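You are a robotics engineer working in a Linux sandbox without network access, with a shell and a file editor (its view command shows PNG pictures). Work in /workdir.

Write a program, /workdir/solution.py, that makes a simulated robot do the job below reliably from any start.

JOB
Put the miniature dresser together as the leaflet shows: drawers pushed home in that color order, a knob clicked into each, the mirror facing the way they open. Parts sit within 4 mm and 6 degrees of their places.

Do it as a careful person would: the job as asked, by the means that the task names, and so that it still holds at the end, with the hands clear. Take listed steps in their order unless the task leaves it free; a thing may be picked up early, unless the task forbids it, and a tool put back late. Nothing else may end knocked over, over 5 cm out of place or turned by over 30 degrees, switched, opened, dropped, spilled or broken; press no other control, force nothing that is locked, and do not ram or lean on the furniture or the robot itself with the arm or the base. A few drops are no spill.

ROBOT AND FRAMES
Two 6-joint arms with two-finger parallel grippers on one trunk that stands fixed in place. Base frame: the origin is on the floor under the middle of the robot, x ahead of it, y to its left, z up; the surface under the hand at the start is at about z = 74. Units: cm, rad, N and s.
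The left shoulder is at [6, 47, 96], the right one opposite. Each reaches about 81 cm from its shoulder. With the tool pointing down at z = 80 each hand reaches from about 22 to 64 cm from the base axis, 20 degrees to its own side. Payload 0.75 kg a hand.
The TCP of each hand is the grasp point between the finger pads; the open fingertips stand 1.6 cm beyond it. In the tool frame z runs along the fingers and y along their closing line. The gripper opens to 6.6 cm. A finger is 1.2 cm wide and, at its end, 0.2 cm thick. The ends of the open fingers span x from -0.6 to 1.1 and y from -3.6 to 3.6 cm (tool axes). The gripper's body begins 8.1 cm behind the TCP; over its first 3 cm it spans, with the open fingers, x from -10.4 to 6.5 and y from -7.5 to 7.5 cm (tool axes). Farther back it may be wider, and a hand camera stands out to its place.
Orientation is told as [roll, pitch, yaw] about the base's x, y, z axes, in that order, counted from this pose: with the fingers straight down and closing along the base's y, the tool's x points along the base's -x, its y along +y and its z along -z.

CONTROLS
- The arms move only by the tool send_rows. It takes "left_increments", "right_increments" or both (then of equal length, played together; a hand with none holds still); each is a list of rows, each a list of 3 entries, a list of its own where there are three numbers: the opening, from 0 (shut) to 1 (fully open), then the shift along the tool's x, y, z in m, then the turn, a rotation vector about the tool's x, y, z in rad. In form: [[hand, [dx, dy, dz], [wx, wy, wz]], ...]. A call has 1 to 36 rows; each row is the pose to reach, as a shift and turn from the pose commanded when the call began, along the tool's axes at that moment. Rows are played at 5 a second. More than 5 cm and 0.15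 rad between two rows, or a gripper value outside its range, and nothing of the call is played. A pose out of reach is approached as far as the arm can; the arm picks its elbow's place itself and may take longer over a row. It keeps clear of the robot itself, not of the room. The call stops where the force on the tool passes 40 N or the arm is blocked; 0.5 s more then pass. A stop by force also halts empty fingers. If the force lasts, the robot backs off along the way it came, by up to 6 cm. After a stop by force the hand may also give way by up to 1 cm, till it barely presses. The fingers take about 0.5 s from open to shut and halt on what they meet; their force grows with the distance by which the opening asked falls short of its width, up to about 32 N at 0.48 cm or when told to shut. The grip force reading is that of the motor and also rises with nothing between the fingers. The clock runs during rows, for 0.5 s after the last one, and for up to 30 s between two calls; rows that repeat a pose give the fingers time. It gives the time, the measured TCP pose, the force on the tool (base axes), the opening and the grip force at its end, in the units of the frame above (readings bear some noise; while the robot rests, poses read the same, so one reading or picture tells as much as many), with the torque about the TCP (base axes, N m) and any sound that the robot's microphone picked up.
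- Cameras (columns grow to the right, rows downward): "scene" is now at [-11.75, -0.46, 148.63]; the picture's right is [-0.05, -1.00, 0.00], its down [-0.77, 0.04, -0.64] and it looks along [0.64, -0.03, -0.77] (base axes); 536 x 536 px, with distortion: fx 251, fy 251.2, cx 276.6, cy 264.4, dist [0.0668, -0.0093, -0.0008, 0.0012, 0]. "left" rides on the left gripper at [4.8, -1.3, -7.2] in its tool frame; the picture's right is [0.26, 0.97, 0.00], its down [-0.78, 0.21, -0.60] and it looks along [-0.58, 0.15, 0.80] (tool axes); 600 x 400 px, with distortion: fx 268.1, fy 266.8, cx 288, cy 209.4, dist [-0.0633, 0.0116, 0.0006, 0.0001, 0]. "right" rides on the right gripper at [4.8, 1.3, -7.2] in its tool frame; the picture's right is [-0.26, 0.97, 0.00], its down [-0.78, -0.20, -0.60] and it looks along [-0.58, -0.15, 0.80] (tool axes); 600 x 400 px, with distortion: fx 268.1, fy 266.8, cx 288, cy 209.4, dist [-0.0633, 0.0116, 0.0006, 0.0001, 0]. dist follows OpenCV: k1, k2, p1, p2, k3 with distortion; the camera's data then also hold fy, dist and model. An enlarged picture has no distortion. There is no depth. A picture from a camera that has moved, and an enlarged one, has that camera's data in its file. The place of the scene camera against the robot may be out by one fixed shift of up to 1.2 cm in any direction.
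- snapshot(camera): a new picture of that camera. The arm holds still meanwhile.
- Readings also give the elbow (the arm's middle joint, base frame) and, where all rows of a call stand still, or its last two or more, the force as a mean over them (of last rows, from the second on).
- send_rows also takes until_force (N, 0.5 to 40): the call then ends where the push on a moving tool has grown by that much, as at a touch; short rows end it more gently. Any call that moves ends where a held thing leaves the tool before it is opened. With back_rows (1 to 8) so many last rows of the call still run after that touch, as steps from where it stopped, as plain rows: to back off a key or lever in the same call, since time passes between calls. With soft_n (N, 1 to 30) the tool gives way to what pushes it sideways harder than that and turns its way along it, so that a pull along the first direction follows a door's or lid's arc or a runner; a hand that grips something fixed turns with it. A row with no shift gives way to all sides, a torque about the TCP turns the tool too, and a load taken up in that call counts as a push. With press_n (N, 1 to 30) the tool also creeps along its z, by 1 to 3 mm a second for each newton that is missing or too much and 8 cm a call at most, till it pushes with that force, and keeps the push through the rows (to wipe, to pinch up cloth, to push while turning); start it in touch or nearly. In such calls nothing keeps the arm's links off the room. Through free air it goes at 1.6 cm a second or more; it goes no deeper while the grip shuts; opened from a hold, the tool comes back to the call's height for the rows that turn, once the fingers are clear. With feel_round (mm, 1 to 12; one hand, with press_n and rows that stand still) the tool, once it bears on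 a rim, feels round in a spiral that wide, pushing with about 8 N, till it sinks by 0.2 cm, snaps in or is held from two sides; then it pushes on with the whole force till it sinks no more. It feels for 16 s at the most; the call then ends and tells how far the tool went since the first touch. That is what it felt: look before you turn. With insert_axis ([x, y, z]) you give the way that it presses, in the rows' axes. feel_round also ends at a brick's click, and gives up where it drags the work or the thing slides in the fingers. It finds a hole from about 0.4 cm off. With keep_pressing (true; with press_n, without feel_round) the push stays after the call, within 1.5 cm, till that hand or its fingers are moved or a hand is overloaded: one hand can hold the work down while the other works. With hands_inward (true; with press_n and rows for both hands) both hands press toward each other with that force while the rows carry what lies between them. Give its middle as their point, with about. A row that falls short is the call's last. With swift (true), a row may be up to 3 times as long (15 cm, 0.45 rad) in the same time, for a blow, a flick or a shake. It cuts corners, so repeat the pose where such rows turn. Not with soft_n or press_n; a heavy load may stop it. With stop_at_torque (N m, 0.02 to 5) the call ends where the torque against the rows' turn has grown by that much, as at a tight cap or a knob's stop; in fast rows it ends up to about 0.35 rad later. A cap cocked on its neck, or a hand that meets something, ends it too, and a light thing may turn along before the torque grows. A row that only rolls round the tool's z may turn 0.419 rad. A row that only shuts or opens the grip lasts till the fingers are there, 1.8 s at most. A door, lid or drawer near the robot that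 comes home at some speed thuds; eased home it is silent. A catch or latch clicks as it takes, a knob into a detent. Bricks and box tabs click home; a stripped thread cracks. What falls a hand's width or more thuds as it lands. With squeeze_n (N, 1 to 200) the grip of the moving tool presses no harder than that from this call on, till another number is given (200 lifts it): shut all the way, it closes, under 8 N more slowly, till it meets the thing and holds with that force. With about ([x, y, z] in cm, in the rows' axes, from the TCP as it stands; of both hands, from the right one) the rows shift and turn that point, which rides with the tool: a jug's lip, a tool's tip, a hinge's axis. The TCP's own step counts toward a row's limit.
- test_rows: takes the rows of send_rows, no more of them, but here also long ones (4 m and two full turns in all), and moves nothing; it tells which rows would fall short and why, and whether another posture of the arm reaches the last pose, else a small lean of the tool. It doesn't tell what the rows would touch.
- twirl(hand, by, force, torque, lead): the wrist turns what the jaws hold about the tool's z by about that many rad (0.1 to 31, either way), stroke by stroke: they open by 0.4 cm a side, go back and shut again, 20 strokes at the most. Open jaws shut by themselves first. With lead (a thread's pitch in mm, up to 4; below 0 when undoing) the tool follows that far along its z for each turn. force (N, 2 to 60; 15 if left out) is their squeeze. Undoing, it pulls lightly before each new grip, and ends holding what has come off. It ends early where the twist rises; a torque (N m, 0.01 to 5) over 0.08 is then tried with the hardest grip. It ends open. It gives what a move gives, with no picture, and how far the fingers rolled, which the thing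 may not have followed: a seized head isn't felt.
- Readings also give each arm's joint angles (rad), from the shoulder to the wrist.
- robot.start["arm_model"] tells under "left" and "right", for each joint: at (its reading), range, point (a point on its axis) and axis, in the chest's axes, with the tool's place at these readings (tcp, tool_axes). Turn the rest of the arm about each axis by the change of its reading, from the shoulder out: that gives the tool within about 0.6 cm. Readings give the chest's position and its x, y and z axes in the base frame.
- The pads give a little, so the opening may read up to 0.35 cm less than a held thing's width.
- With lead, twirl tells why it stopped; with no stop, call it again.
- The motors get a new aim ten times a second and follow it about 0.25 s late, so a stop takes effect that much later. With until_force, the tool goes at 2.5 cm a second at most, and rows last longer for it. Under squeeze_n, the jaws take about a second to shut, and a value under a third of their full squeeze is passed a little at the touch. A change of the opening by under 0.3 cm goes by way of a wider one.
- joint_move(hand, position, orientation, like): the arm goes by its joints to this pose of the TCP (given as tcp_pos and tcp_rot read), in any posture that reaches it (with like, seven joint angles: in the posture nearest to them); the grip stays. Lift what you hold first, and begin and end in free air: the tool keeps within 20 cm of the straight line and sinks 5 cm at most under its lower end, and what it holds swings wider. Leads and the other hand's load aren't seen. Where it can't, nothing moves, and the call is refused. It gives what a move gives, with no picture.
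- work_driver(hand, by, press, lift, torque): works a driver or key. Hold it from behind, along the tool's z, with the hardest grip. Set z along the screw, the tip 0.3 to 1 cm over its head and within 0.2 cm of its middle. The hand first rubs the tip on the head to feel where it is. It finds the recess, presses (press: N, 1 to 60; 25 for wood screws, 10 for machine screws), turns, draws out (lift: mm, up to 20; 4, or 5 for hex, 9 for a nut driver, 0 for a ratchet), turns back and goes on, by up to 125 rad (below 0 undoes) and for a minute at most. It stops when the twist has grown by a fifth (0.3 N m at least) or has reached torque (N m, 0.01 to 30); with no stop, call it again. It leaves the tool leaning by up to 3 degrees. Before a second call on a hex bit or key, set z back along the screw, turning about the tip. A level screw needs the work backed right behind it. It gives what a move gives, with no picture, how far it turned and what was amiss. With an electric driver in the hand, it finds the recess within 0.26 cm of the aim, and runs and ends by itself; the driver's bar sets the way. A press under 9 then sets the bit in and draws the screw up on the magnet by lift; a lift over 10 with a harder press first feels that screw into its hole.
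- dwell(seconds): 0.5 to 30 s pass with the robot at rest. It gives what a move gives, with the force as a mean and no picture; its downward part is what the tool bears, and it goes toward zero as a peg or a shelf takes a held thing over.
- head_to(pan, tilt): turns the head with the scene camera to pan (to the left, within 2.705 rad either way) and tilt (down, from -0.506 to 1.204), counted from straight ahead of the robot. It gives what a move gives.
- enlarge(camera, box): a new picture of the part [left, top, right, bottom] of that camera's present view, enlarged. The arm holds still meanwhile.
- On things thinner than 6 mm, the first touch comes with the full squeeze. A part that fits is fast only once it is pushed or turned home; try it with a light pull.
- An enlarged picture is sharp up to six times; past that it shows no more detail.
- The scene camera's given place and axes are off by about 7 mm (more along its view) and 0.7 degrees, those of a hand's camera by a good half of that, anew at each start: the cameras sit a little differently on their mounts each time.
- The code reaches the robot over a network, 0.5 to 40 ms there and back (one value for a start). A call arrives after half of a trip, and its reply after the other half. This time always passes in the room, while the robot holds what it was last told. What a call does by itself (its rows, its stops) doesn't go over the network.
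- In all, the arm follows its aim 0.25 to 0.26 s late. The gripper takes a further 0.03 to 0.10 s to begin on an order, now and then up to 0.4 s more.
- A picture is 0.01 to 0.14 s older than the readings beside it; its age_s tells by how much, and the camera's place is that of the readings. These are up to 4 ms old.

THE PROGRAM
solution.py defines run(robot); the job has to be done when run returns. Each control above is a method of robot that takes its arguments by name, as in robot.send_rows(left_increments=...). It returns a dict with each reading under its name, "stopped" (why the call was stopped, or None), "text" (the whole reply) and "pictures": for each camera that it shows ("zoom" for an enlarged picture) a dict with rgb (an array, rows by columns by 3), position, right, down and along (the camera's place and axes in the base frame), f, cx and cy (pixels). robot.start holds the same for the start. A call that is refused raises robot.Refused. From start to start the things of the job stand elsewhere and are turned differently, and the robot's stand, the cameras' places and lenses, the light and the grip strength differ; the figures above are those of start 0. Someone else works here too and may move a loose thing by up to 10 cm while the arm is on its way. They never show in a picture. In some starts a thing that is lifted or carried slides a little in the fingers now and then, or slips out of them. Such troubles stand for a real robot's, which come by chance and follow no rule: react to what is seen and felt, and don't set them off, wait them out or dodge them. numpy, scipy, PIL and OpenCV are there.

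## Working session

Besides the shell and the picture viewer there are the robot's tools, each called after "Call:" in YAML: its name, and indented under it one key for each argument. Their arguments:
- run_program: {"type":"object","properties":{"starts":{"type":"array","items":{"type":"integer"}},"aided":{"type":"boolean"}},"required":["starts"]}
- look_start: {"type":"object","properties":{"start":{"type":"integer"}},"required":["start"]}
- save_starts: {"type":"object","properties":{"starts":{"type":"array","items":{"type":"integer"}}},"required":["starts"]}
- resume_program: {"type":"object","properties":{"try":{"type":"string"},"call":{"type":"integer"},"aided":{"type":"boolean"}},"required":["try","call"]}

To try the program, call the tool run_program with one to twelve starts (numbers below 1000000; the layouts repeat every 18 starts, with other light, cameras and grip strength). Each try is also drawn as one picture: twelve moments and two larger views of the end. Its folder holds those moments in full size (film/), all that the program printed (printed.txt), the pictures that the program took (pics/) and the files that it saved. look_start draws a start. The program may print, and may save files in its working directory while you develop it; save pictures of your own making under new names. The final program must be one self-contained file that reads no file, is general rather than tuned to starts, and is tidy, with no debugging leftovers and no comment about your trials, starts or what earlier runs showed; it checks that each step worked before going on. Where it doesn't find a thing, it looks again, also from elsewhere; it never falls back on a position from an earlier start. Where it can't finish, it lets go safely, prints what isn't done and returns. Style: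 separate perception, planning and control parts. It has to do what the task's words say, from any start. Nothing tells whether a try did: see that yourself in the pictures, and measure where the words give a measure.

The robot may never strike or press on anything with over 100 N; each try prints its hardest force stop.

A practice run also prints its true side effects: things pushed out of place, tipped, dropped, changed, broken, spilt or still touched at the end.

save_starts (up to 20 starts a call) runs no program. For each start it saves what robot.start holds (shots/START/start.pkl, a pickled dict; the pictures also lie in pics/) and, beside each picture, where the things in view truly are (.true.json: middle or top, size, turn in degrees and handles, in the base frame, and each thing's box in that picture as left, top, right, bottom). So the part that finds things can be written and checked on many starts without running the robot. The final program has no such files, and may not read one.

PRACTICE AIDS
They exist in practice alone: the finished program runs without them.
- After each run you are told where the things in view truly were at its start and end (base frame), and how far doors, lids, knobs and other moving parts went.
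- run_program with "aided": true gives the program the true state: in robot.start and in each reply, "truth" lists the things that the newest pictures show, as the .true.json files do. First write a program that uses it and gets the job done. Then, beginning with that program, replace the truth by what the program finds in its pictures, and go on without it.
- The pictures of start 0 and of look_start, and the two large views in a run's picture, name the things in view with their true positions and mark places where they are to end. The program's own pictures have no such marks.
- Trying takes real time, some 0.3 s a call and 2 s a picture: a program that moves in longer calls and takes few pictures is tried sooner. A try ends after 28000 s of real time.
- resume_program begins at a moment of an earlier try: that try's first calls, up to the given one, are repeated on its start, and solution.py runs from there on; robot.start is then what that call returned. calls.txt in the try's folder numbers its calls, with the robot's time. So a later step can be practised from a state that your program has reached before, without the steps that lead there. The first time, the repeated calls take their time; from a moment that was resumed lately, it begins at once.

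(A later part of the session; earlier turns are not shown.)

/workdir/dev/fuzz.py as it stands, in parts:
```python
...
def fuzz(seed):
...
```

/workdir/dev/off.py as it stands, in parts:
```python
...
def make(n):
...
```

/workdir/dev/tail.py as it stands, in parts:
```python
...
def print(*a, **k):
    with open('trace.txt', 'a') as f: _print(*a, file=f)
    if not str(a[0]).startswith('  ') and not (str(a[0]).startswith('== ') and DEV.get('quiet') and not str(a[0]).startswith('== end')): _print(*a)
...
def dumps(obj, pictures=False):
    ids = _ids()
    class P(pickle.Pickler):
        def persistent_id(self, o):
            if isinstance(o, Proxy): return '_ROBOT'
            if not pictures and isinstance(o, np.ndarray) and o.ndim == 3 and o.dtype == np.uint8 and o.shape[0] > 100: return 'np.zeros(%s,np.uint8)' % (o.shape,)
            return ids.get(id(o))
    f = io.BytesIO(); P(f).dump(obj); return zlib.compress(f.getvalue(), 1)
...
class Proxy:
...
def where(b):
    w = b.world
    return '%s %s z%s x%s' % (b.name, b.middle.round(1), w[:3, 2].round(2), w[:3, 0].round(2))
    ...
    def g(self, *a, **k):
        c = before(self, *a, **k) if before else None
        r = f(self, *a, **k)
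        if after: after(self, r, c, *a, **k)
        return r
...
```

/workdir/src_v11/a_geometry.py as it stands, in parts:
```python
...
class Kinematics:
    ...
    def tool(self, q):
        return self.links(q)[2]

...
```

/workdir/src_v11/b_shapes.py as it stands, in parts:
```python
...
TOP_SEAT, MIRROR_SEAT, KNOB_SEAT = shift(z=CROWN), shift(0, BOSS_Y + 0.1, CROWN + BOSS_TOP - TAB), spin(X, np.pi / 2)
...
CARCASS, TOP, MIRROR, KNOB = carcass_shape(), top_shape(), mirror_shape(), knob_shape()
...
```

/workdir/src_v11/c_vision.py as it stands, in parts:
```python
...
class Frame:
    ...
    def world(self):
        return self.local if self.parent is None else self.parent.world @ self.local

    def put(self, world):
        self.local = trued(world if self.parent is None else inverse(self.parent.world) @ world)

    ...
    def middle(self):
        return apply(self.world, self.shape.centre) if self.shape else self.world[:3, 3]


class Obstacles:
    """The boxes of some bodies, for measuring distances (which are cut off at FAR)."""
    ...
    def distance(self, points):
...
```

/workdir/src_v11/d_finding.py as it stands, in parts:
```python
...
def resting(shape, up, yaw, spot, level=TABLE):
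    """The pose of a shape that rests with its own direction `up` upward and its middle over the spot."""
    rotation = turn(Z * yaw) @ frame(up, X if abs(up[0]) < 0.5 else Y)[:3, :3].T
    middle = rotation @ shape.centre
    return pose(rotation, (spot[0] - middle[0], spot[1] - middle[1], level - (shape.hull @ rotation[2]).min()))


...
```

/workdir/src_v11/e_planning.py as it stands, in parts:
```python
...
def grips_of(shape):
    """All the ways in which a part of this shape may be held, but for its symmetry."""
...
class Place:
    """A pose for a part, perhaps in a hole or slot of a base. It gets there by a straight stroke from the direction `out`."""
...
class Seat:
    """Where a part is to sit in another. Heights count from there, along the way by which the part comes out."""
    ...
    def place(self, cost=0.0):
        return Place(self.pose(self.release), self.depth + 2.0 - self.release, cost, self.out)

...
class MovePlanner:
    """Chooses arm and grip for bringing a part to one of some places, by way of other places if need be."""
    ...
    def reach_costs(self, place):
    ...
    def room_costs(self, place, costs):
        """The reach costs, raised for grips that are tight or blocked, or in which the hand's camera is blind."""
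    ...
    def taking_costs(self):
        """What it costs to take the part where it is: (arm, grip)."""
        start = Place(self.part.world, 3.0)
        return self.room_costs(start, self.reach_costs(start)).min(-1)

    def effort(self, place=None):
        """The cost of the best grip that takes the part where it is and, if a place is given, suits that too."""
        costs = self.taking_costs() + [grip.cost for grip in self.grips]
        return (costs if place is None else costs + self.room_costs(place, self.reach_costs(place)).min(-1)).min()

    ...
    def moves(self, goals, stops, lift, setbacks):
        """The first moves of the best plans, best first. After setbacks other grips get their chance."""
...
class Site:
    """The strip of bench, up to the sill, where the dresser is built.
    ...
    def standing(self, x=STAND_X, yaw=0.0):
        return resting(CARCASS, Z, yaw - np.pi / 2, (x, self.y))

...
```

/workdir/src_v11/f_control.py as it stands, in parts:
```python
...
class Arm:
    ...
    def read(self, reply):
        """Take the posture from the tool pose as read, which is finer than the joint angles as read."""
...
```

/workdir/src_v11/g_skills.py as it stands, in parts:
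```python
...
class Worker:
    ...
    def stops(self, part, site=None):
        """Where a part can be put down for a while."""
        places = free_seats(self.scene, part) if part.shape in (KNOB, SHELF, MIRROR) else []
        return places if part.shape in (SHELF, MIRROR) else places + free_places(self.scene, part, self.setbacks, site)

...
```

```bash
cd /workdir; tail -c +29001 src/e_planning.py; cat dev/fuzz.py; cat dev/dry.py; cat dev/off.py
```

```text
4), None, SHELF))
        grip_costs = [grip.cost for grip in shelves.grips]
        removal = {part: min(20, MovePlanner(scene, arms, part).effort())
                   for part in scene.loose() if part in scene.drawers + scene.knobs}
        best = (np.inf, None)
        for x, y in itertools.product(np.arange(19.0, 33), np.arange(-14.0, 18)):
            site = cls(x, y)
            plinth = np.c_[np.full(5, x + 2.5), y + np.linspace(-7, 7, 5)]
            if site.distance(fixtures).min() < 1.8 or x + cls.LYING_LENGTH > scene.sill.world[0, 3] - 3 or scene.room_at(plinth).min() < 0.4:
                continue
            farthest = Place(shift(y=2) @ site.lying() @ SHELF_SEATS[-1], 11)
            cost = 0.15 * abs(y) + min(90, 5 * (shelves.reach_costs(farthest)[0].min(-1) + grip_costs).min())
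            cost += sum(2 + removal[part] * site.covers(part, cls.LYING_LENGTH) for part in removal if site.covers(part))
            best = min(best, (cost, site), key=lambda entry: entry[0])
        return best[1]


def free_places(scene, part, seed=0, site=None, count=70):
    """Some places where a part can rest, on the bare bench or on the rack, and off the site if one is given; a knob on its side."""
    shape = part.shape
    others = Obstacles([body for body in scene.known if not body.under(part) and body not in (scene.bench, scene.rack)])
    spots = np.vstack([part.middle[:2], scene.CELLS[::2, ::2][scene.room_at(scene.CELLS[::2, ::2]) > 2.5]])
    spots = np.insert(spots, 2, 0, 1)
    if shape is not KNOB:
        spots = np.vstack([spots, apply(shift(z=-TABLE) @ scene.rack.world, [(x, y, RACK_HEIGHT) for x in (-1, 1, 3) for y in (-1.5, 0, 1.5)])])
    ups = [shape.stances[2 * (shape is KNOB)][0]]
    if shape in DRAWERS and part.world[2, 2] > 0.9:
        ups.append(shape.stances[1][0])
    turned = [resting(shape, up, yaw, (0, 0)) for up in ups for yaw in np.arange(12) * np.pi / 6]
    worlds = np.array([shift(*spot) @ world for spot in spots for world in turned])
    points = apply_each(worlds, apply(inverse(part.world), skin([part], 3.0)))
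    off_rack = Obstacles([scene.rack]).distance(points)
    on_rack = (points[..., 2].min(1) > TABLE + 1) & (off_rack < 0.3).any(1)
    allowed = on_rack | ((scene.room_at(points).min(1) > 0.8) & (off_rack.min(1) > 1.0))
    if site is not None:
        allowed &= (site.distance(points).min(1) > 2.5) & (Obstacles([site.dresser()]).distance(points).min(1) > 7) & ~on_rack
    worlds, rooms = worlds[allowed], others.distance(points[allowed]).min(1)
    costs = np.where(rooms > 1.0, 4 * np.exp(-rooms / 2.5) + 0.03 * np.linalg.norm(worlds[:, :3, 3] - part.middle, axis=1), np.inf)
    order = np.argsort(costs + 6 * np.random.default_rng(seed).random(len(costs)))[:min(count, np.isfinite(costs).sum())]
    return [Place(worlds[k], 3.0, costs[k] + 5 * (shape is KNOB)) for k in order]


def free_seats(scene, part):
    """The empty holes of the holder for a knob, or the empty slots of the rack for a shelf or the mirror."""
    base = scene.holder if part.shape is KNOB else scene.rack
    worlds = holder_places(base) if part.shape is KNOB else [base.world @ slot for slot in rack_slots(part.shape)]
    taken = [other.world[:2, 3] for other in scene.loose() if other is not base]
    return [Place(world, 3.4, base=base) for world in worlds if base in scene.known and all(norm(spot - world[:2, 3]) > 2 for spot in taken)]
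# dry runs on random layouts, with one "someone moves a thing" event
exec(open('/workdir/dev/dry.py').read().split("if __name__")[0])
def fits(S,b,gap=0.7):
    o=[x for x in S.known+S.clutter if not x.under(b) and x is not S.bench]; p=skin([b],1.0); r=S.rack.world[:3,3]
    return Obstacles(o).distance(p).min()>gap and p[:,0].min()>r[0]-19.5 and p[:,1].min()>r[1]-25 and p[:,0].max()<r[0]+15 and Obstacles([b]).distance(skin([x for x in o if x is not S.sill],1.5)).min()>gap
def scatter(job,rnd):
    S=job.scene; r=S.rack.world[:3,3]
    for b in S.drawers+S.knobs+[S.carcass,S.top]: S.known.remove(b)
    def drop(b,xs,ys,up,gap=0.7):
        for _ in range(3000):
            b.put(resting(b.shape,up,rnd.uniform(-np.pi,np.pi),r[:2]+(rnd.uniform(*xs),rnd.uniform(*ys))))
            if fits(S,b,gap): S.known.append(b); return
        raise KeyError
    drop(S.carcass,(-8,8),(14,22),Z); drop(S.top,(2,8),(-20,-14),Z,0.3)
    for d in S.drawers: drop(d,(-15,11),(14,53),d.shape.stances[0][0],1.2)
    for k in S.knobs: drop(k,(-17,13),(-22,24),KNOB.stances[rnd.choice([0]*12+[1,2])][0],1.2)
pinch0=Worker.pinch; EV={}
def pinch(s,arm,part,grip,base):
    EV['n']-=1
    if EV['n']==0 and part is base and part not in s.scene.shelves+[s.scene.mirror]:
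        S=s.scene; w=part.world; rnd=EV['rnd']
        for _ in range(200):
            a=rnd.uniform(0,6.3); part.put(shift(*(rnd.uniform(4,10)*np.array([np.cos(a),np.sin(a)])))@w)
            if fits(S,part) and w[2,3]<74+part.shape.radius+4: LOG.append('<moved>'); raise Setback('moved')
        part.put(w)
    return pinch0(s,arm,part,grip,base)
Worker.pinch=pinch
def fuzz(seed):
    rnd=np.random.default_rng(seed); EV.update(n=rnd.integers(1,20),rnd=rnd)
    job=make(int(rnd.integers(18))); job.robot.Refused=KeyError; S=job.scene; LOG.clear(); t=time.time()
    S.known+=[k for k in S.knobs if k not in S.known]
    try: scatter(job,rnd)
    except KeyError: return
    out=[]; globals()['print']=lambda *a,**k:out.append(str(a[0])[:70])
    job.MOST_SETBACKS=3
    try: job.run()
    except Exception: out.append(traceback.format_exc()[-600:])
    globals()['print']=_print
    print(seed,'OK ' if 'together' in out[-1] else 'BAD','site',job.site and (float(job.site.x),float(job.site.y)),' '.join(LOG),'%.0fs'%(time.time()-t),[o for o in dict.fromkeys(out[:-1]) if 'moved' not in o] or '',out[-1] if 'Error' in out[-1] else '',flush=True)
    return job
if __name__=='__main__':
    for n in range(int(sys.argv[1]),int(sys.argv[2])): fuzz(n)
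# dry run of the real Job on true layouts with a perfect robot and no cameras
exec(open('/workdir/dev/off.py').read())
LOG=[]
def play(self,aims,**k):
    rows,aims=self.rows(aims); self.q=aims[-1].copy(); self.aim=self.q.copy(); Arm.nrows+=len(rows)
    bad=~np.isfinite(strain(self.model,np.array(aims)))
    if bad.any(): LOG.append('!strain(%s)'%sys._getframe(3).f_code.co_name)
    if self.opening>0 or self.grip is None: self.width=self.opening
    if self.held is not None and self.held.shape is KNOB and self.held.world[2,3]>79 and sys._getframe(4).f_code.co_name=='click_in': self.snaps+=1
    self.place_frames()
Arm.nrows=0; Arm.play=play; Servos.lag=lambda s,q,w:np.zeros(6); Servos.learn=lambda *a:None; Arm.synchronise=lambda s:None
def fingers(self,o,squeeze=200):
    self.opening=o; self.width=sys._getframe(1).f_locals['grip'].width if o==0 else o; self.place_frames()
Arm.set_fingers=fingers
Eyes.look=lambda *a,**k:True; Eyes.survey=lambda s:None; Eyes.search_by_hand=lambda *a:None
Worker.get_ready=lambda s:None; Worker.calibrate=lambda s,a:None
sd=Worker.sight_drawer
def sight_drawer(s,arm,d,seat,spread):
    if spread==.4: d.local=seat.frame.local
    return seat.offset(d)[2]
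Worker.sight_drawer=sight_drawer
pl=Worker.plan
def GK(g): return {3.8:'',4.0:'s',4.1:'p',.4:'w%.1f'%apply(g.tool,PINCH)[2]}.get(g.width,'?')
def plan(s,part,*a,**k):
    t=time.time(); m=pl(s,part,*a,**k); dt=time.time()-t
    LOG.append(part.name[:2]+m.arm.side[0].upper()+(GK(m.grip) if part.shape in DRAWERS else '')+('' if m.last else '*')+('(%.0fs)'%dt if dt>8 else '')); return m
Worker.plan=plan
def dry(n,prep=None):
    job=make(n); job.robot.Refused=KeyError; S=job.scene; LOG.clear(); t=time.time(); Arm.nrows=0
    for k in S.knobs:
        if k not in S.known: k.put(holder_places(S.holder)[S.knobs.index(k)]); S.known.append(k)
    if prep: prep(job)
    job.MOST_SETBACKS=1; job.run()
    print(n,'site',job.site.x,job.site.y,' '.join(LOG),'rows',Arm.nrows,'%.0fs'%(time.time()-t),flush=True)
    return job
if __name__=='__main__':
    for n in map(int,sys.argv[1:]): dry(n)
# offline planning on true layouts
exec(open('/workdir/dev/ld.py').read())
import copy
def truth_of(s):
    L=[t for f in sorted(glob.glob(f'/workdir/shots/{s}/pics/*.true.json')) for t in json.load(open(f))['things']]
    p=f'/workdir/runs/006_start{s}/survey.pkl'; out=[]
    if os.path.exists(p):
        t=pickle.load(open(p,'rb'))['truth']; L+=t if isinstance(t,list) else t['things']
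    for t in L:
        if not any(u['name']==t['name'] and np.linalg.norm(np.array(u['centre'])-t['centre'])<1 for u in out): out.append(t)
    return out
class Fake:
    def __init__(s,n): s.start=pickle.load(open(f'/workdir/shots/{n}/start.pkl','rb'))
def park(W):
    for a in W.arms:
        a.q=a.motors.solve(pose(TOOL_DOWN,np.multiply(W.PARK,(1,-a.motors.sign,1))))[0]; a.aim=a.q.copy(); a.place_frames()
def make(n):
    job=Job(Fake(n)); S=job.scene; park(job.worker); knobs=iter(S.knobs)
    for t in truth_of(n):
        nm=t['name']; c=np.array(t['centre']); R=turn(Z*np.radians(t.get('yaw',0)))
        b=None
        if 'miniature' in nm:
            b=S.carcass
            if t['tilt']>45: R=R@turn(-X*np.radians(t['tilt']))
        elif 'dresser top' in nm: b=S.top
        elif 'drawer' in nm: b=[d for d in S.drawers if d.name in nm][0]; R=R@turn(-X*np.pi/2)
        elif 'copper knob' in nm:
            b=next(knobs)
            if t['tilt']>170: R=R@turn(X*np.pi)
            elif t['tilt']>20: R=resting(KNOB,KNOB.stances[2][0],np.radians(t['yaw']),c)[:3,:3]
        elif 'mirror' in nm:
            b=S.mirror; S.rack.put(shift(c[0]+8.88,c[1],74)); S.holder.put(shift(c[0]+1.03,c[1]-14.5,74)); S.sill.put(shift(c[0]+8.88+14.6,c[1],74)); S.bench.put(shift(c[0]+8.88-20.5,0,74))
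            for s,x in zip(S.shelves,RACK_SLOTS[1:]): s.put(S.rack.world@shift(x,0,.2+DEPTH/2)@spin(Z,-np.pi/2)@spin(X,-np.pi/2))
            S.known+=[S.rack,S.holder,S.sill,*S.shelves]
        if b: b.put(pose(R,c-R@b.shape.centre)); S.known.append(b)
    r=S.rack.world[:3,3]; C=S.CELLS
    S.bare=(C[...,0]>r[0]-19.8)&(C[...,0]<r[0]+15)&(C[...,1]>r[1]-25)&(Obstacles([S.rack,S.holder]).distance(np.insert(C,2,74.5,-1))>.8)
    S.clutter=[Frame(shift(r[0]+x,r[1]+y,74),None,Shape('clutter',[block((0,a),(0,b),(0,7.5),UNKNOWN)])) for x,y,a,b in ((-10,53,8,25),(1,57,11,22))]
    return job
```

```bash
cd /workdir; cat /tmp/d1.txt | tail -2; for d in runs/026_* runs/027_*; do echo $d $(stat -c %y $d/trace.txt 2>/dev/null| cut -c12-19) $(tail -1 $d/calls.txt | cut -c1-80); done; cat dev/tail.py
```

```text
The dresser is together.
7 site 21.0 -1.0 crL teL caR shR shR shR caR toR* toR crL grL teL* teRw-0.4 blLw0.5 knR knR knR knR* knR miR rows 2786 48s
runs/026_start22 04:39:34 642 1036.8 s enlarge
runs/026_start23 04:20:05 259 391.7 s send_rows
runs/026_start24 04:11:25 60 106.5 s send_rows
runs/026_start29 04:41:20 702 1118.8 s enlarge
runs/026_start31 04:16:29 181 272.1 s joint_move
runs/026_start33 04:51:50 293 1410.1 s enlarge
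runs/026_start39 04:48:08 494 1310.2 s enlarge
runs/026_start44 04:43:59 792 1200.2 s enlarge
runs/027_start29 05:55:05 549 1016.1 s enlarge
runs/027_start31 05:45:54 469 769.3 s enlarge
runs/027_start39 05:43:32 432 685.3 s enlarge
runs/027_start44 05:45:12 445 751.9 s send_rows


# ================= DEV TAIL =================
import pickle, io, time, base64, traceback, zlib
np.set_printoptions(precision=2, suppress=True, linewidth=170)
_G = globals()
_print = print
def print(*a, **k):
    with open('trace.txt', 'a') as f: _print(*a, file=f)
    if not str(a[0]).startswith('  ') and not (str(a[0]).startswith('== ') and DEV.get('quiet') and not str(a[0]).startswith('== end')): _print(*a)
def _ids():
    d = {}
    for k, v in _G.items():
        if isinstance(v, Shape) or (isinstance(v, type) and v.__module__ == Shape.__module__): d[id(v)] = k
    for i, v in enumerate(DRAWERS): d[id(v)] = 'DRAWERS[%d]' % i
    for i, v in FINGERS.items(): d[id(v)] = 'FINGERS[%d]' % i
    return d
def dumps(obj, pictures=False):
    ids = _ids()
    class P(pickle.Pickler):
        def persistent_id(self, o):
            if isinstance(o, Proxy): return '_ROBOT'
            if not pictures and isinstance(o, np.ndarray) and o.ndim == 3 and o.dtype == np.uint8 and o.shape[0] > 100: return 'np.zeros(%s,np.uint8)' % (o.shape,)
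            return ids.get(id(o))
    f = io.BytesIO(); P(f).dump(obj); return zlib.compress(f.getvalue(), 1)
def loads(b):
    class U(pickle.Unpickler):
        def persistent_load(self, k): return eval(k, _G)
    return U(io.BytesIO(zlib.decompress(b))).load()
_ROBOT = None

class Proxy:
    def __init__(s, robot, n=0):
        s.robot, s.n, s.start, s.Refused, s.t, s.truth, s.pics, s.log = robot, n, robot.start, robot.Refused, 0, None, 0, []
    def __getattr__(s, name):
        def call(**k):
            r = getattr(s.robot, name)(**k); s.n += 1; s.t = r.get('t', s.t); s.last = r
            if r.get('truth'): s.truth = r['truth']
            s.log.append((s.n, name, k, {a: b for a, b in r.items() if a not in ('pictures', 'arm_model')}))
            if any('out of reach' in a for a in r): print('   #%d REACH' % s.n, [b for a, b in r.items() if 'out of reach' in a])
            if r.get('stopped'): print('   #%d STOP %s' % (s.n, r['stopped']))
            for l in r.get('text', '').split('\n'):
                if l and name not in ('enlarge', 'snapshot') and not l.startswith(('t:', 'left', 'right', 'chest', 'head', 'stopped', 'truth', 'stops so far')): print('   #%d TEXT' % s.n, l[:200])
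            return r
        return call
def draw(view, bodies, scenery, sc=1, gain=1.3):
    im = cv2.resize(np.clip(view.image[..., ::-1] * gain, 0, 255).astype(np.uint8), None, fx=sc, fy=sc, interpolation=cv2.INTER_CUBIC)
    for b in bodies:
        o = Outline(view, b, scenery)
        if not len(o.edge): continue
        o.measure(4); q = (np.minimum(o.strength / .5, 1) * np.exp(-.5 * (o.found / 1.2) ** 2)).max(1)
        for p, n, l, g in zip(o.pixels, o.across, o.length, q):
            t = n[::-1] * (1, -1) * l * .3; f = lambda v: tuple(int(x) for x in ((v + .5) * sc - .5) * 16)
            cv2.line(im, f(p - t), f(p + t), (0, 255, 0) if g > .45 else (255, 0, 255), 1, cv2.LINE_AA, 4)
    return im
def where(b):
    w = b.world
    return '%s %s z%s x%s' % (b.name, b.middle.round(1), w[:3, 2].round(2), w[:3, 0].round(2))
def wrap_method(cls, name, before=None, after=None):
    f = getattr(cls, name)
    def g(self, *a, **k):
        c = before(self, *a, **k) if before else None
        r = f(self, *a, **k)
        if after: after(self, r, c, *a, **k)
        return r
    setattr(cls, name, g)
_RAW = []
def _view_after(self, r, c, picture, *a, **k): _RAW.append(picture)
wrap_method(View, '__init__', None, _view_after)
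def _look_before(self, arm, freedoms=(), *a, **k):
    _RAW.clear(); return dumps((_JOB, arm, freedoms, a, k)), arm.tool.copy(), time.time(), [f.node.world for f in freedoms]
def _look_after(self, fit, c, arm, freedoms=(), *a, **k):
    n = _ROBOT.n; d = difference(arm.tool, c[1])
    s = '   #%d look %s %s hand %.2f %.1f' % (n, arm.side[0], 'FAIL' if fit is None else ' '.join('%.2f/%d' % fit.match(view=v) for v in fit.views), norm(d[:3]), np.degrees(norm(d[3:])))
    for f, w in zip(freedoms, c[3]):
        g = gap(f.node.local, f.prior); s += ' | %s q%.2f %.2f %.1f' % (f.node.name, (quality(fit, *self.scene.family(f.node)) or -1) if fit and f.node.shape else 0, g[0], np.degrees(g[1]))
    print(s, ' %.1fs' % (time.time() - c[2]), 'WIDE' * bool(fit and freedoms and fit.freedoms[1].root[0, 0] > 1.1 * freedoms[0].root[0, 0]))
    raw = list(_RAW)
    open('l%04d.pk' % n, 'wb').write(pickle.dumps((c[0], [dict(p, rgb=cv2.imencode('.jpg', np.asarray(p['rgb']), [1, 97])[1]) for p in raw], _ROBOT.truth)))
    views = fit.views if fit else [View(p, cam) for p, cam in zip(raw, (arm.camera, self.camera))]
    ims = [draw(v, self.scene.anchors(), self.scenery()) for v in views]
    cv2.imwrite('l%04d.jpg' % n, np.hstack([cv2.resize(i, (i.shape[1] * 400 // i.shape[0], 400), interpolation=cv2.INTER_AREA) for i in ims]))
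wrap_method(Eyes, 'look', _look_before, _look_after)
_PANO = []
wrap_method(Eyes, 'panorama', None, lambda self, r, c: _PANO.append(r))
def _survey_before(self): _RAW.clear(); return dumps(_JOB), {b: b.world for b in self.scene.known}, time.time()
def _survey_after(self, r, c):
    n, S = _ROBOT.n, self.scene; v = _PANO.pop()
    open('s%04d.pk' % n, 'wb').write(pickle.dumps((c[0], [dict(p, rgb=cv2.imencode('.jpg', np.asarray(p['rgb']), [1, 97])[1]) for p in _RAW], _ROBOT.truth)))
    cv2.imwrite('s%04d.jpg' % n, draw(v, S.anchors(), self.scenery()))
    print('   #%d survey missing %s moved %s %.1fs' % (n, [p.name for p in S.parts if p not in S.known],
          [(p.name, round(norm(p.world[:3, 3] - c[1][p][:3, 3]), 1)) for p in S.loose() if p in c[1] and norm(p.world[:3, 3] - c[1][p][:3, 3]) > .4], time.time() - c[2]))
wrap_method(Eyes, 'survey', _survey_before, _survey_after)
def _plan_after(self, m, c, part, *a, **k):
    t = m.start @ m.grip.tool; e = m.end @ m.grip.tool
    print('   plan %s %s last=%s from %s along %s to %s along %s cam %s %.1fs' % (part.name, m.arm.side, m.last, t[:3, 3].round(0), t[:3, 2], e[:3, 3].round(0), e[:3, 2], e[:3, 0], time.time() - c))
wrap_method(Worker, 'plan', lambda *a, **k: time.time(), _plan_after)
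wrap_method(Arm, 'set_fingers', None, lambda self, r, c, *a, **k: print('   #%d fingers %s -> %.2f' % (_ROBOT.n, a, self.width)))
def _off(seat, part): return seat.offset(part) * [1, 1, 1, 57, 57, 57]
def _true(name): return [(t['centre'], t['yaw'], t['tilt']) for t in _ROBOT.truth or () if name in t['name']]
wrap_method(Worker, 'sight_seat', None, lambda self, r, c, arm, seat, *a, **k: print('        seen', _off(seat, arm.held)))
for _m in ('guide',):
    wrap_method(Worker, _m, None, lambda self, r, c, arm, seat, *a, _m=_m, **k: print('   #%d %s' % (_ROBOT.n, _m), _off(seat, arm.held), arm.reply[arm.side + '_ft_force'], 'w%.2f' % arm.width))
_SERVO = []
wrap_method(Arm, 'play', lambda self, aims, **k: (self.q.copy(), self.aim.copy()), lambda self, r, c, aims, **k: _SERVO.append((_ROBOT.n, self.side, c[0], c[1], np.array(aims), self.q.copy(), self.servos.load, r, self.reply[self.side + '_ft_force'])))
_FAILS = []
def checkpoint(job, index):
    open('c%02d.pk' % index, 'wb').write(pickle.dumps((_ROBOT.n, dumps(job))))
    pickle.dump((_SERVO, _ROBOT.log), open('log.pkl', 'wb'))
def run(robot):
    global _ROBOT, _JOB
    if DEV.get('state'):
        n, blob = pickle.loads(base64.b64decode(DEV['state'])); _ROBOT = Proxy(robot, n); _JOB = loads(blob)
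    else:
        _ROBOT = Proxy(robot); _JOB = Job(_ROBOT)
    t0 = time.time()
    try:
        if 'experiment' in _G: return experiment(_JOB)
        attempt = Job.attempt
        def logged(job, name, step):
            i = [n for n, _, _ in job.steps()].index(name)
            if i >= DEV.get('stop', 99) or time.time() - t0 > DEV.get('limit', 4200): raise KeyboardInterrupt
            if not job.worker.setbacks: checkpoint(job, i)
            else: checkpoint(job, 50 + len(_FAILS)); _FAILS.append(i)
            print('== %d %s  #%d t=%.0f real=%.0f%s' % (i, name, _ROBOT.n, _ROBOT.t, time.time() - t0, ' c%d' % (49 + len(_FAILS)) if job.worker.setbacks else ''))
            attempt(job, name, step)
        Job.attempt = logged
        _JOB.run()
    except KeyboardInterrupt:
        pass
    except Exception:
        print(traceback.format_exc(limit=-4)[-900:])
    finally:
        checkpoint(_JOB, 99); print('== end #%d t=%.0f real=%.0f' % (_ROBOT.n, _ROBOT.t, time.time() - t0))
```

```bash
cd /workdir; (OMP_NUM_THREADS=1 OPENBLAS_NUM_THREADS=1 python dev/fuzz.py 9 12 > /tmp/f1.txt 2>&1 &) ; OMP_NUM_THREADS=1 OPENBLAS_NUM_THREADS=1 timeout 500 python dev/fuzz.py 3 6; cat /tmp/f1.txt
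```

```text
3 BAD site (21.0, 3.0) teL knR caL shR shR shR caR toR* toR crL grL teLw0.2 blLw0.5 knR knR <moved> knR knR 72s ["fit the cream drawer's knob: no way to move the knob"] 
4 OK  site (21.0, 2.0) crL grLp knR caR* caL shR shR shR caR toR* toR crL grL teLp* <moved> teLp* teLw-0.1 blLw0.5 knR knR knR knR miR 64s  
5 BAD site (21.0, 7.0) knL knR caL* caL shR shR shR caL toR crL grL teLw0.2 blLw0.5 <moved> blLw0.5 knR knR knL 77s ["fit the cream drawer's knob: no way to move the knob"] 
9 BAD site (26.0, 2.0) grL blL knR caL shR shR shR caL toR <moved> toR* toR crL grL teL* teLw-0.4 blLw0.5 knR knR knR 74s ["fit the cream drawer's knob: no way to move the knob"] 
10 BAD site (26.0, 2.0) teL knR caR shR shR shR caL toR crL grLs teL* teLw-0.4 blL* blLw0.5 knR <moved> knR knR knR 72s ["fit the cream drawer's knob: no way to move the knob"] 
11 BAD site (21.0, -8.0) crL blL caR <moved> caR shR shR shR caR toR crL grL teL* teLw-0.4 blLw0.5 knR knR knR 59s ["fit the cream drawer's knob: no way to move the knob"] 
```

```bash
cd /workdir; cat > dev/t80.py <<'E'
exec(open('/workdir/dev/fuzz.py').read().split("if __name__=='__main__':\n    for n in range")[0])
for n in map(int,sys.argv[1:]):
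    job=fuzz(n); S=job.scene; W=job.worker
    open('/tmp/fz%d.pk'%n,'wb').write(dumps(job)) if 0 else None
    print('rack',S.rack.world[:3,3],'carcass',where(S.carcass))
    for k in S.knobs:
        if k.parent is None:
            print(where(k), 'effort',MovePlanner(S,W.arms,k).effort(), 'to seat',MovePlanner(S,W.arms,k).effort(Seat(S.drawers[0],KNOB_SEAT,KNOB).place()))
            P=MovePlanner(S,W.arms,k); st=Place(k.world,3.0)
            print(' reach finite',np.isfinite(P.reach_costs(st).min(-1)).sum(1),' room finite',np.isfinite(P.taking_costs()).sum(1))
            print(' nearest',sorted((round(float(Obstacles([b]).distance(k.middle[None])[0]),1),b.name) for b in P.others)[:4])
            print(' stops',len(W.stops(k)), 'moves', len(list(itertools.islice(P.moves([Seat(S.drawers[0],KNOB_SEAT,KNOB).place()],W.stops(k),3.0,0),40))))
E
export OMP_NUM_THREADS=1 OPENBLAS_NUM_THREADS=1; (python dev/t80.py 3 5 18 19 > /tmp/f1.txt 2>&1 &) ; timeout 550 python dev/t80.py 9 10 11 21; sleep 20; cat /tmp/f1.txt
```

```text
9 BAD site (26.0, 2.0) grL blL knR caL shR shR shR caL toR <moved> toR* toR crL grL teL* teLw-0.4 blLw0.5 knR knR knR 60s ["fit the cream drawer's knob: no way to move the knob"] 
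rack [ 47.88 -13.7   74.  ] carcass carcass [45.5  2.  85.7] z[0. 0. 1.] x[ 0. -1.  0.]
knob [ 34.6 -16.3  75.4] z[ 0.  0. -1.] x[0.91 0.41 0.  ] effort 6.622465129077291 to seat inf
 reach finite [ 8 16]  room finite [2 6]
 nearest [(1.4, 'bench'), (2.8, 'rack'), (4.0, 'mirror'), (7.8, 'holder')]
 stops 74 moves 0
10 BAD site (26.0, 2.0) teL knR caR shR shR shR caL toR crL grLs teL* teLw-0.4 blL* blLw0.5 knR <moved> knR knR knR 72s ["fit the cream drawer's knob: no way to move the knob"] 
rack [ 47.88 -13.7   74.  ] carcass carcass [45.5  2.  85.7] z[0. 0. 1.] x[ 0. -1.  0.]
knob [ 33.7 -13.9  75.4] z[ 0.  0. -1.] x[-0.99 -0.16  0.  ] effort 6.626559335522332 to seat inf
 reach finite [16 16]  room finite [6 6]
 nearest [(1.4, 'bench'), (3.7, 'rack'), (4.9, 'mirror'), (8.0, 'blue')]
 stops 74 moves 0
11 BAD site (21.0, -8.0) crL blL caR <moved> caR shR shR shR caR toR crL grL teL* teLw-0.4 blLw0.5 knR knR knR 60s ["fit the cream drawer's knob: no way to move the knob"] 
rack [ 42.88 -28.7   74.  ] carcass carcass [45.5 -8.  85.7] z[0. 0. 1.] x[ 0. -1.  0.]
knob [ 30.  -32.7  75.4] z[ 0.  0. -1.] x[-0.01 -1.    0.  ] effort 8.439906225992095 to seat inf
 reach finite [ 0 14]  room finite [0 6]
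 nearest [(1.4, 'bench'), (2.4, 'rack'), (3.8, 'mirror'), (6.3, 'holder')]
 stops 74 moves 0
21 BAD site (21.0, 7.0) knR knR caL shR shR shR caL toR crL grL teLw0.5 blL* blLw0.5 knR knR knR 76s ["fit the cream drawer's knob: no way to move the knob"] 
rack [42.88 -8.7  74.  ] carcass carcass [45.5  7.  85.7] z[0. 0. 1.] x[ 0. -1.  0.]
knob [53.3  7.6 75.4] z[0. 0. 1.] x[0.81 0.59 0.  ] effort inf to seat inf
 reach finite [28 10]  room finite [0 0]
 nearest [(1.4, 'bench'), (2.7, 'carcass'), (4.5, 'blue'), (6.2, 'sill')]
 stops 74 moves 0
3 BAD site (21.0, 3.0) teL knR caL shR shR shR caR toR* toR crL grL teLw0.2 blLw0.5 knR knR <moved> knR knR 58s ["fit the cream drawer's knob: no way to move the knob"] 
rack [ 42.88 -18.7   74.  ] carcass carcass [45.5  3.  85.7] z[0. 0. 1.] x[ 0. -1.  0.]
knob [ 29.6 -18.6  75.4] z[ 0.  0. -1.] x[ 1.   -0.03  0.  ] effort 6.874992156907071 to seat inf
 reach finite [ 8 16]  room finite [0 6]
 nearest [(1.4, 'bench'), (2.8, 'rack'), (4.0, 'mirror'), (8.0, 'blue')]
 stops 74 moves 0
5 BAD site (21.0, 7.0) knL knR caL* caL shR shR shR caL toR crL grL teLw0.2 blLw0.5 <moved> blLw0.5 knR knR knL 77s ["fit the cream drawer's knob: no way to move the knob"] 
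rack [42.88 -8.7  74.  ] carcass carcass [45.5  7.  85.7] z[0. 0. 1.] x[ 0. -1.  0.]
knob [53.7 10.2 75.4] z[0. 0. 1.] x[ 0.54 -0.84  0.  ] effort inf to seat inf
 reach finite [28  0]  room finite [0 0]
 nearest [(1.4, 'bench'), (3.1, 'carcass'), (4.9, 'blue'), (5.8, 'sill')]
 stops 74 moves 0
18 BAD site (21.0, 2.0) caL* caL shR shR shR caR toR crL grL teL* teLw-0.4 blL* blLw0.5 knR knR knR 63s ["fit the cream drawer's knob: no way to move the knob"] 
rack [ 42.88 -18.7   74.  ] carcass carcass [45.5  2.  85.7] z[0. 0. 1.] x[ 0. -1.  0.]
knob [54.1  2.2 75.4] z[0. 0. 1.] x[-0.93  0.36  0.  ] effort inf to seat inf
 reach finite [24 18]  room finite [0 0]
 nearest [(1.4, 'bench'), (3.5, 'carcass'), (5.2, 'blue'), (5.4, 'sill')]
 stops 74 moves 0
19 BAD site (29.0, 1.0) teL knR caL shR shR shR caR toR crL grL teLw-0.4 blL* <moved> blL* blLw0.2 knR knR knR 64s ["fit the cream drawer's knob: no way to move the knob"] 
rack [ 42.88 -18.7   74.  ] carcass carcass [45.5  1.  85.7] z[0. 0. 1.] x[ 0. -1.  0.]
knob [26.2  4.4 75.4] z[ 0.  0. -1.] x[ 0.99 -0.11  0.  ] effort 6.661420142262996 to seat inf
 reach finite [16 16]  room finite [6 6]
 nearest [(1.4, 'bench'), (8.0, 'blue'), (8.0, 'carcass'), (8.0, 'clutter')]
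 stops 74 moves 0
```

```bash
cd /workdir; cat > dev/t81.py <<'E'
exec(open('/workdir/dev/fuzz.py').read().split("if __name__=='__main__':\n    for n in range")[0])
job=make(1); S=job.scene; W=job.worker
for d in S.drawers+S.knobs[1:]+[S.top]:
    if d in S.known: S.known.remove(d)
site=Site(21,2); S.carcass.put(site.standing()); k=S.knobs[0]
r=S.rack.world[:3,3]; print(r)
k.put(resting(KNOB,-Z,0.3,(27,4)))
P=MovePlanner(S,W.arms,k); st=W.stops(k)
tk=P.taking_costs(); print('take',[(a,g,round(tk[a,g],1), np.round((k.world@P.grips[g].tool)[:3,2],2)) for a,g in zip(*np.where(np.isfinite(tk)))])
print(len(P.grips),len(grips_of(KNOB)))
for pl in st[3:10]:
    rc=P.reach_costs(pl); a=np.isfinite(rc.min(-1)).copy(); c=P.room_costs(pl,rc).min(-1)
    print(pl.world[:3,3].round(1),pl.world[:3,2].round(2),'reach',np.flatnonzero(a[1]),'room',np.flatnonzero(np.isfinite(c[1])))
print([ (i,np.round(g.tool[:3,2],2)) for i,g in enumerate(P.grips)][28:])
print(KNOB.stances)
E
python dev/t81.py; grep -n "KNOB" src/b_shapes.py
```

```text
[ 42.88 -18.7   74.  ]
take [(np.int64(0), np.int64(30), np.float64(1.4), array([-0.15,  0.48, -0.87])), (np.int64(0), np.int64(31), np.float64(1.6), array([-0.15,  0.48, -0.87])), (np.int64(0), np.int64(32), np.float64(1.8), array([-0.21,  0.68, -0.71])), (np.int64(0), np.int64(43), np.float64(1.8), array([ 0.21, -0.68, -0.71])), (np.int64(0), np.int64(44), np.float64(1.6), array([ 0.15, -0.48, -0.87])), (np.int64(0), np.int64(45), np.float64(1.4), array([ 0.15, -0.48, -0.87])), (np.int64(1), np.int64(30), np.float64(1.4), array([-0.15,  0.48, -0.87])), (np.int64(1), np.int64(31), np.float64(1.5), array([-0.15,  0.48, -0.87])), (np.int64(1), np.int64(32), np.float64(1.7), array([-0.21,  0.68, -0.71])), (np.int64(1), np.int64(43), np.float64(1.7), array([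 0.21, -0.68, -0.71])), (np.int64(1), np.int64(44), np.float64(1.5), array([ 0.15, -0.48, -0.87])), (np.int64(1), np.int64(45), np.float64(1.4), array([ 0.15, -0.48, -0.87]))]
46 46
[ 37.5 -30.7  75.2] [0. 0. 1.] reach [ 0  1  2  3  4  5  6  7  8  9 10 11 12 13 14 15 16 17 18 19 20 21 22 23 24 25 26 27 28 29] room [ 3  4  5  6  7  8  9 10 11 12 13 14 15 16 17 18 19 20 21 22 23 24 25 26]
[26.8  3.  74.6] [-0.49 -0.85  0.22] reach [ 0  1  2  3  4  5  6  8 21 23 24 25 26 27 28 29] room [ 0  2 27 29]
[26.7  3.5 74.6] [0.49 0.85 0.22] reach [ 1 28 31 32 33 34 35 36 37 38 39 40 41 42 43 44] room [ 1 28 37 38]
[29.9  4.5 74.6] [ 0.98 -0.    0.22] reach [ 0  1  2  3  4  5 24 25 26 27 28 29 37 38] room [ 0 29 37 38]
[27.6  4.  74.6] [-0.98  0.    0.22] reach [ 0 29 34 35 36 37 38 39 40 41] room [ 0 29]
[28.8  4.  74.6] [-0.49  0.85  0.22] reach [ 0  1 28 29 30 31 32 33 34 35 36 37 38 39 40 41 42 43 44 45] room [ 0  1 28 29 35 36 37 38 39 40]
[27.9  2.5 74.6] [ 0.98 -0.    0.22] reach [ 0  1  2  3  4  5  6  7 22 23 24 25 26 27 28 29 37 38] room [ 0  1  2  3 26 27 28 29 37 38]
[(28, array([ 0.  ,  0.94, -0.34])), (29, array([ 0.  ,  0.94, -0.34])), (30, array([ 0.  , -0.5 ,  0.87])), (31, array([ 0.  , -0.5 ,  0.87])), (32, array([ 0.  , -0.71,  0.71])), (33, array([ 0.  , -0.71,  0.71])), (34, array([ 0.  , -0.87,  0.5 ])), (35, array([ 0.  , -0.87,  0.5 ])), (36, array([ 0.  , -0.97,  0.26])), (37, array([ 0.  , -0.97,  0.26])), (38, array([0.  , 0.97, 0.26])), (39, array([0.  , 0.97, 0.26])), (40, array([0.  , 0.87, 0.5 ])), (41, array([0.  , 0.87, 0.5 ])), (42, array([0.  , 0.71, 0.71])), (43, array([0.  , 0.71, 0.71])), (44, array([0.  , 0.5 , 0.87])), (45, array([0.  , 0.5 , 0.87]))]
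[(array([0., 0., 1.]), 0), (array([ 0.,  0., -1.]), 0), (array([ 0.98, -0.  ,  0.22]), 360)]
162:TOP_SEAT, MIRROR_SEAT, KNOB_SEAT = shift(z=CROWN), shift(0, BOSS_Y + 0.1, CROWN + BOSS_TOP - TAB), spin(X, np.pi / 2)
168:CARCASS, TOP, MIRROR, KNOB = carcass_shape(), top_shape(), mirror_shape(), knob_shape()
```

```bash
cd /workdir; sed -n 150,194p src/b_shapes.py; grep -n "def knob_shape" -A14 src/b_shapes.py; grep -n "^def \|^class \|    def " src/c_vision.py | cut -c1-170; cat dev/ld.py
```

```text
def knob_shape():
    """The origin is where the peg meets the flange."""
    return Shape("knob", lathe([(-PEG, 0.195), (0.1 - PEG, 0.297), (0, 0.297)], STEEL, count=12)
                 + lathe([(0, 0.65), (0.2, 0.65), (0.41, 0.4), (0.71, 0.4), (0.91, 0.856), (1.72, 0.856), (1.97, 0.61)], COPPER, count=20),
                 stances=[(Z, 0), (-Z, 0), ((1, 0, -0.1), 360)], usual=3, paints=(COPPER,))


# Where the parts belong: in the carcass's frame, and for a knob in its drawer's.
SHELF_SEATS = [shift(0, BACK - DEPTH / 2, z) for z in GROOVES]
DRAWER_SEATS = [shift(0, BACK - DEPTH, z) for z in reversed(BAYS)]
TOP_SEAT, MIRROR_SEAT, KNOB_SEAT = shift(z=CROWN), shift(0, BOSS_Y + 0.1, CROWN + BOSS_TOP - TAB), spin(X, np.pi / 2)

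HOLDER_HOLES, HOLDER_HEIGHT = [(x, y) for x in (-2.5, 2.5) for y in (-2.5, 2.5)], 1.2
RACK_SLOTS, RACK_HEIGHT, SLOT_DEPTH = (-8.88, -2.88, 3.12, 9.12), 1.6, 1.4
EDGE_BEFORE_RACK, SILL_BEHIND_RACK, SILL_HEIGHT = 20.5, 14.6, 11.0

CARCASS, TOP, MIRROR, KNOB = carcass_shape(), top_shape(), mirror_shape(), knob_shape()
DRAWERS = [drawer_shape(name, paint) for name, paint in COLOUR_ORDER]
SHELF = Shape("shelf", [prism(rounded(5.75, DEPTH / 2, 0.23, steps=1), 2, -0.25, 0.25, OAK)], stances=[(Z, 180)])
RACK = Shape("rack", [block((-10.47, 10.47), (-6.6, 6.6), (0, RACK_HEIGHT), OAK)], stances=[(Z, 360)])
HOLDER = Shape("holder", [block((-4.19, 4.19), (-4.19, 4.19), (0, HOLDER_HEIGHT), OAK)]
               + [mark(ellipse(0.34, 0.34, spot, 12), 2, HOLDER_HEIGHT, 1) for spot in HOLDER_HOLES], stances=[(Z, 90)])
# The bench has its origin on its front edge, the window sill on the bench under its lip. Leaflets lean on it, left of the rack.
WORKTOP = Shape("bench", [block((0, 54), (-90, 90), (-3, 0), BENCH)], [((-3, -120, -10), (70, 120, 0))])
SILL = Shape("sill", [block((0, 16), (-100, 22), (SILL_HEIGHT - 1.2, SILL_HEIGHT), UNKNOWN)],
             [((0, -120, SILL_HEIGHT - 1.2), (30, 120, SILL_HEIGHT)), ((2, -120, 0), (30, 120, SILL_HEIGHT))])
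LEAFLETS, LEAFLETS_ON_SILL = Shape("leaflets", [block((0, 15), (9.5, 120), (0, 30), UNKNOWN)]), shift(z=SILL_HEIGHT) @ spin(Y, 0.26)

# The hand, in the tool frame. A finger's sections are (z, lowest x, highest x, inner y, outer y).
FINGER_SECTIONS = np.array([(1.59, -0.18, 0.85, 0.0, 0.1), (-2.68, -1.65, 1.67, 0.4, 2.1), (-5.5, -2.65, 2.43, 0.68, 2.74), (-8.1, -2.2, 2.4, 0.7, 2.8)])
PINCH, FINGER_TAPER = np.array([0.33, 0.0, 1.6]), 0.094


def finger_shape(side):
    rings = [[(a, side * i, z), (b, side * i, z), (b, side * o, z), (a, side * o, z)] for z, a, b, i, o in FINGER_SECTIONS]
    return Shape("finger", [Piece(rings[k], rings[k + 1], ROBOT) for k in range(len(rings) - 1)])


FINGERS = {side: finger_shape(side) for side in (-1, 1)}
PALM = Shape("palm", [prism([(-1.8, -7.7), (1.8, -7.7), (3.2, 0), (1.8, 7.7), (-1.8, 7.7), (-3.2, 0)], 2, -11.2, -8.1, ROBOT),
                      block((-3, 3), (-3, 3), (-21, -11.2), ROBOT), block((-10.6, -3), (-2.6, 2.6), (-16, -10), ROBOT)])
LENS = Shape("lens", [block((-1.3, 1.3), (-1.3, 3.0), (-2.4, -0.3), ROBOT)])
LIMB = Shape("limb", [block((-3.5, 3.5), (-3.5, 3.5), (-3, 33), ROBOT)])
152:def knob_shape():
153-    """The origin is where the peg meets the flange."""
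154-    return Shape("knob", lathe([(-PEG, 0.195), (0.1 - PEG, 0.297), (0, 0.297)], STEEL, count=12)
155-                 + lathe([(0, 0.65), (0.2, 0.65), (0.41, 0.4), (0.71, 0.4), (0.91, 0.856), (1.72, 0.856), (1.97, 0.61)], COPPER, count=20),
156-                 stances=[(Z, 0), (-Z, 0), ((1, 0, -0.1), 360)], usual=3, paints=(COPPER,))
157-
158-
159-# Where the parts belong: in the carcass's frame, and for a knob in its drawer's.
160-SHELF_SEATS = [shift(0, BACK - DEPTH / 2, z) for z in GROOVES]
161-DRAWER_SEATS = [shift(0, BACK - DEPTH, z) for z in reversed(BAYS)]
162-TOP_SEAT, MIRROR_SEAT, KNOB_SEAT = shift(z=CROWN), shift(0, BOSS_Y + 0.1, CROWN + BOSS_TOP - TAB), spin(X, np.pi / 2)
163-
164-HOLDER_HOLES, HOLDER_HEIGHT = [(x, y) for x in (-2.5, 2.5) for y in (-2.5, 2.5)], 1.2
165-RACK_SLOTS, RACK_HEIGHT, SLOT_DEPTH = (-8.88, -2.88, 3.12, 9.12), 1.6, 1.4
166-EDGE_BEFORE_RACK, SILL_BEHIND_RACK, SILL_HEIGHT = 20.5, 14.6, 11.0
7:class Frame:
10:    def __init__(self, local, parent=None, shape=None, name=None):
15:    def world(self):
18:    def put(self, world):
21:    def attach(self, parent):
26:    def under(self, other):
30:    def middle(self):
34:class Obstacles:
39:    def __init__(self, bodies):
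46:    def distance(self, points):
56:class Freedom:
62:    def __init__(self, node, shifts=0.0, turns=0.0, axes=None, pivot=None, covariance=None, jumps=()):
72:    def stepped(self, step):
75:    def widened(self, factor, jump=None):
84:    def set(self, value):
88:    def motion(self, points):
98:class View:
101:    def __init__(self, picture, camera, palette=None):
115:    def project(self, points):
120:    def rays(self, pixels):
124:    def on_level(self, pixels, height):
128:    def inside(self, pixels, margin=3):
131:    def sample(self, pixels):
136:    def small(self, stride):
142:    def edge_map(self, stride, bearing):
159:    def material_map(self, stride, material):
165:def cast(eye, rays, bodies):
171:    def near(start, ways, centre, radius):
197:def lit(colours):
202:class Outline:
205:    def __init__(self, view, body, scenery, budget=220, margin=4):
230:    def keep(self, mask):
234:    def sort_out(self, bodies, eye):
248:    def measure(self, reach):
275:    def flow(self, freedoms):
289:def sweep(outlines, reach, stride, count=1):
295:    def window(key, pixel):
322:class Fit:
325:    def __init__(self, views, bodies, freedoms, scenery):
330:    def values(self):
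333:    def set(self, values):
337:    def linearise(self, reach, redraw=True):
351:    def support(self, steps, blur):
356:    def climb(self, steps, blurs):
372:    def search(self, reach, random, tries=1500):
387:    def polish(self, redraw=True):
392:    def slide(self, outlines, pixel_shift):
399:    def locate(self, view, reach, stride=3, count=3, reaches=(14, 7)):
416:    def solve(self):
427:    def restart(self, count, reaches):
436:    def run(self, reaches=(16, 8)):
442:    def match(self, body=None, view=None):
# offline: loads all of src + tail; helpers to load logged looks/surveys/checkpoints
import glob,sys,json,os
for _f in sorted(glob.glob('/workdir/src/*.py'))+['/workdir/dev/tail.py']:
    _s=open(_f).read()
    if _f.endswith('tail.py'): _s=_s[:_s.index('def wrap_method')]
    exec(compile(_s,_f,'exec'))
print=_print
def rd(r): return sorted(glob.glob('/workdir/runs/'+r+'*'))[0]
def ck(r,k): return loads(pickle.load(open(f'{rd(r)}/c{k:02d}.pk','rb'))[1])
class Replay:
    def __init__(s,pics): s.pics=[dict(p,rgb=cv2.imdecode(p['rgb'],1)) for p in pics]
    def snapshot(s,camera): return {'pictures':{camera:s.pics.pop(0)}}
    def enlarge(s,camera,box): return {'pictures':{'zoom':s.pics.pop(0)}}
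def lk(r,n):
    "-> job, arm, freedoms, args, kwargs, truth; job.worker.eyes.look(arm,freedoms,*args,**kwargs) replays it"
    global _ROBOT
    b,pics,truth=pickle.load(open(f'{rd(r)}/l{n:04d}.pk','rb')); _ROBOT=Replay(pics); return (*loads(b),truth)
def sv(r,n):
    "-> job, view, truth"
    b,pics,truth=pickle.load(open(f'{rd(r)}/s{n:04d}.pk','rb')); job=loads(b); E=job.worker.eyes
    return job,View(Replay(pics).pics[0],E.camera,E.palette),truth
def sheet(ims,cols,out='/workdir/v/a.png',sc=1):
    H=max(i.shape[0] for i in ims); W=max(i.shape[1] for i in ims)
    ims=[cv2.copyMakeBorder(i,0,H-i.shape[0],0,W-i.shape[1],0) for i in ims]
    while len(ims)%cols: ims.append(np.zeros((H,W,3),np.uint8))
    im=np.vstack([np.hstack(ims[i:i+cols]) for i in range(0,len(ims),cols)])
    cv2.imwrite(out,cv2.resize(im,None,fx=sc,fy=sc,interpolation=cv2.INTER_AREA))
TOPPED=CARCASS
Scene.cluttered=np.zeros(Scene.CELLS.shape[:2],bool); Scene.clutter=[]
```

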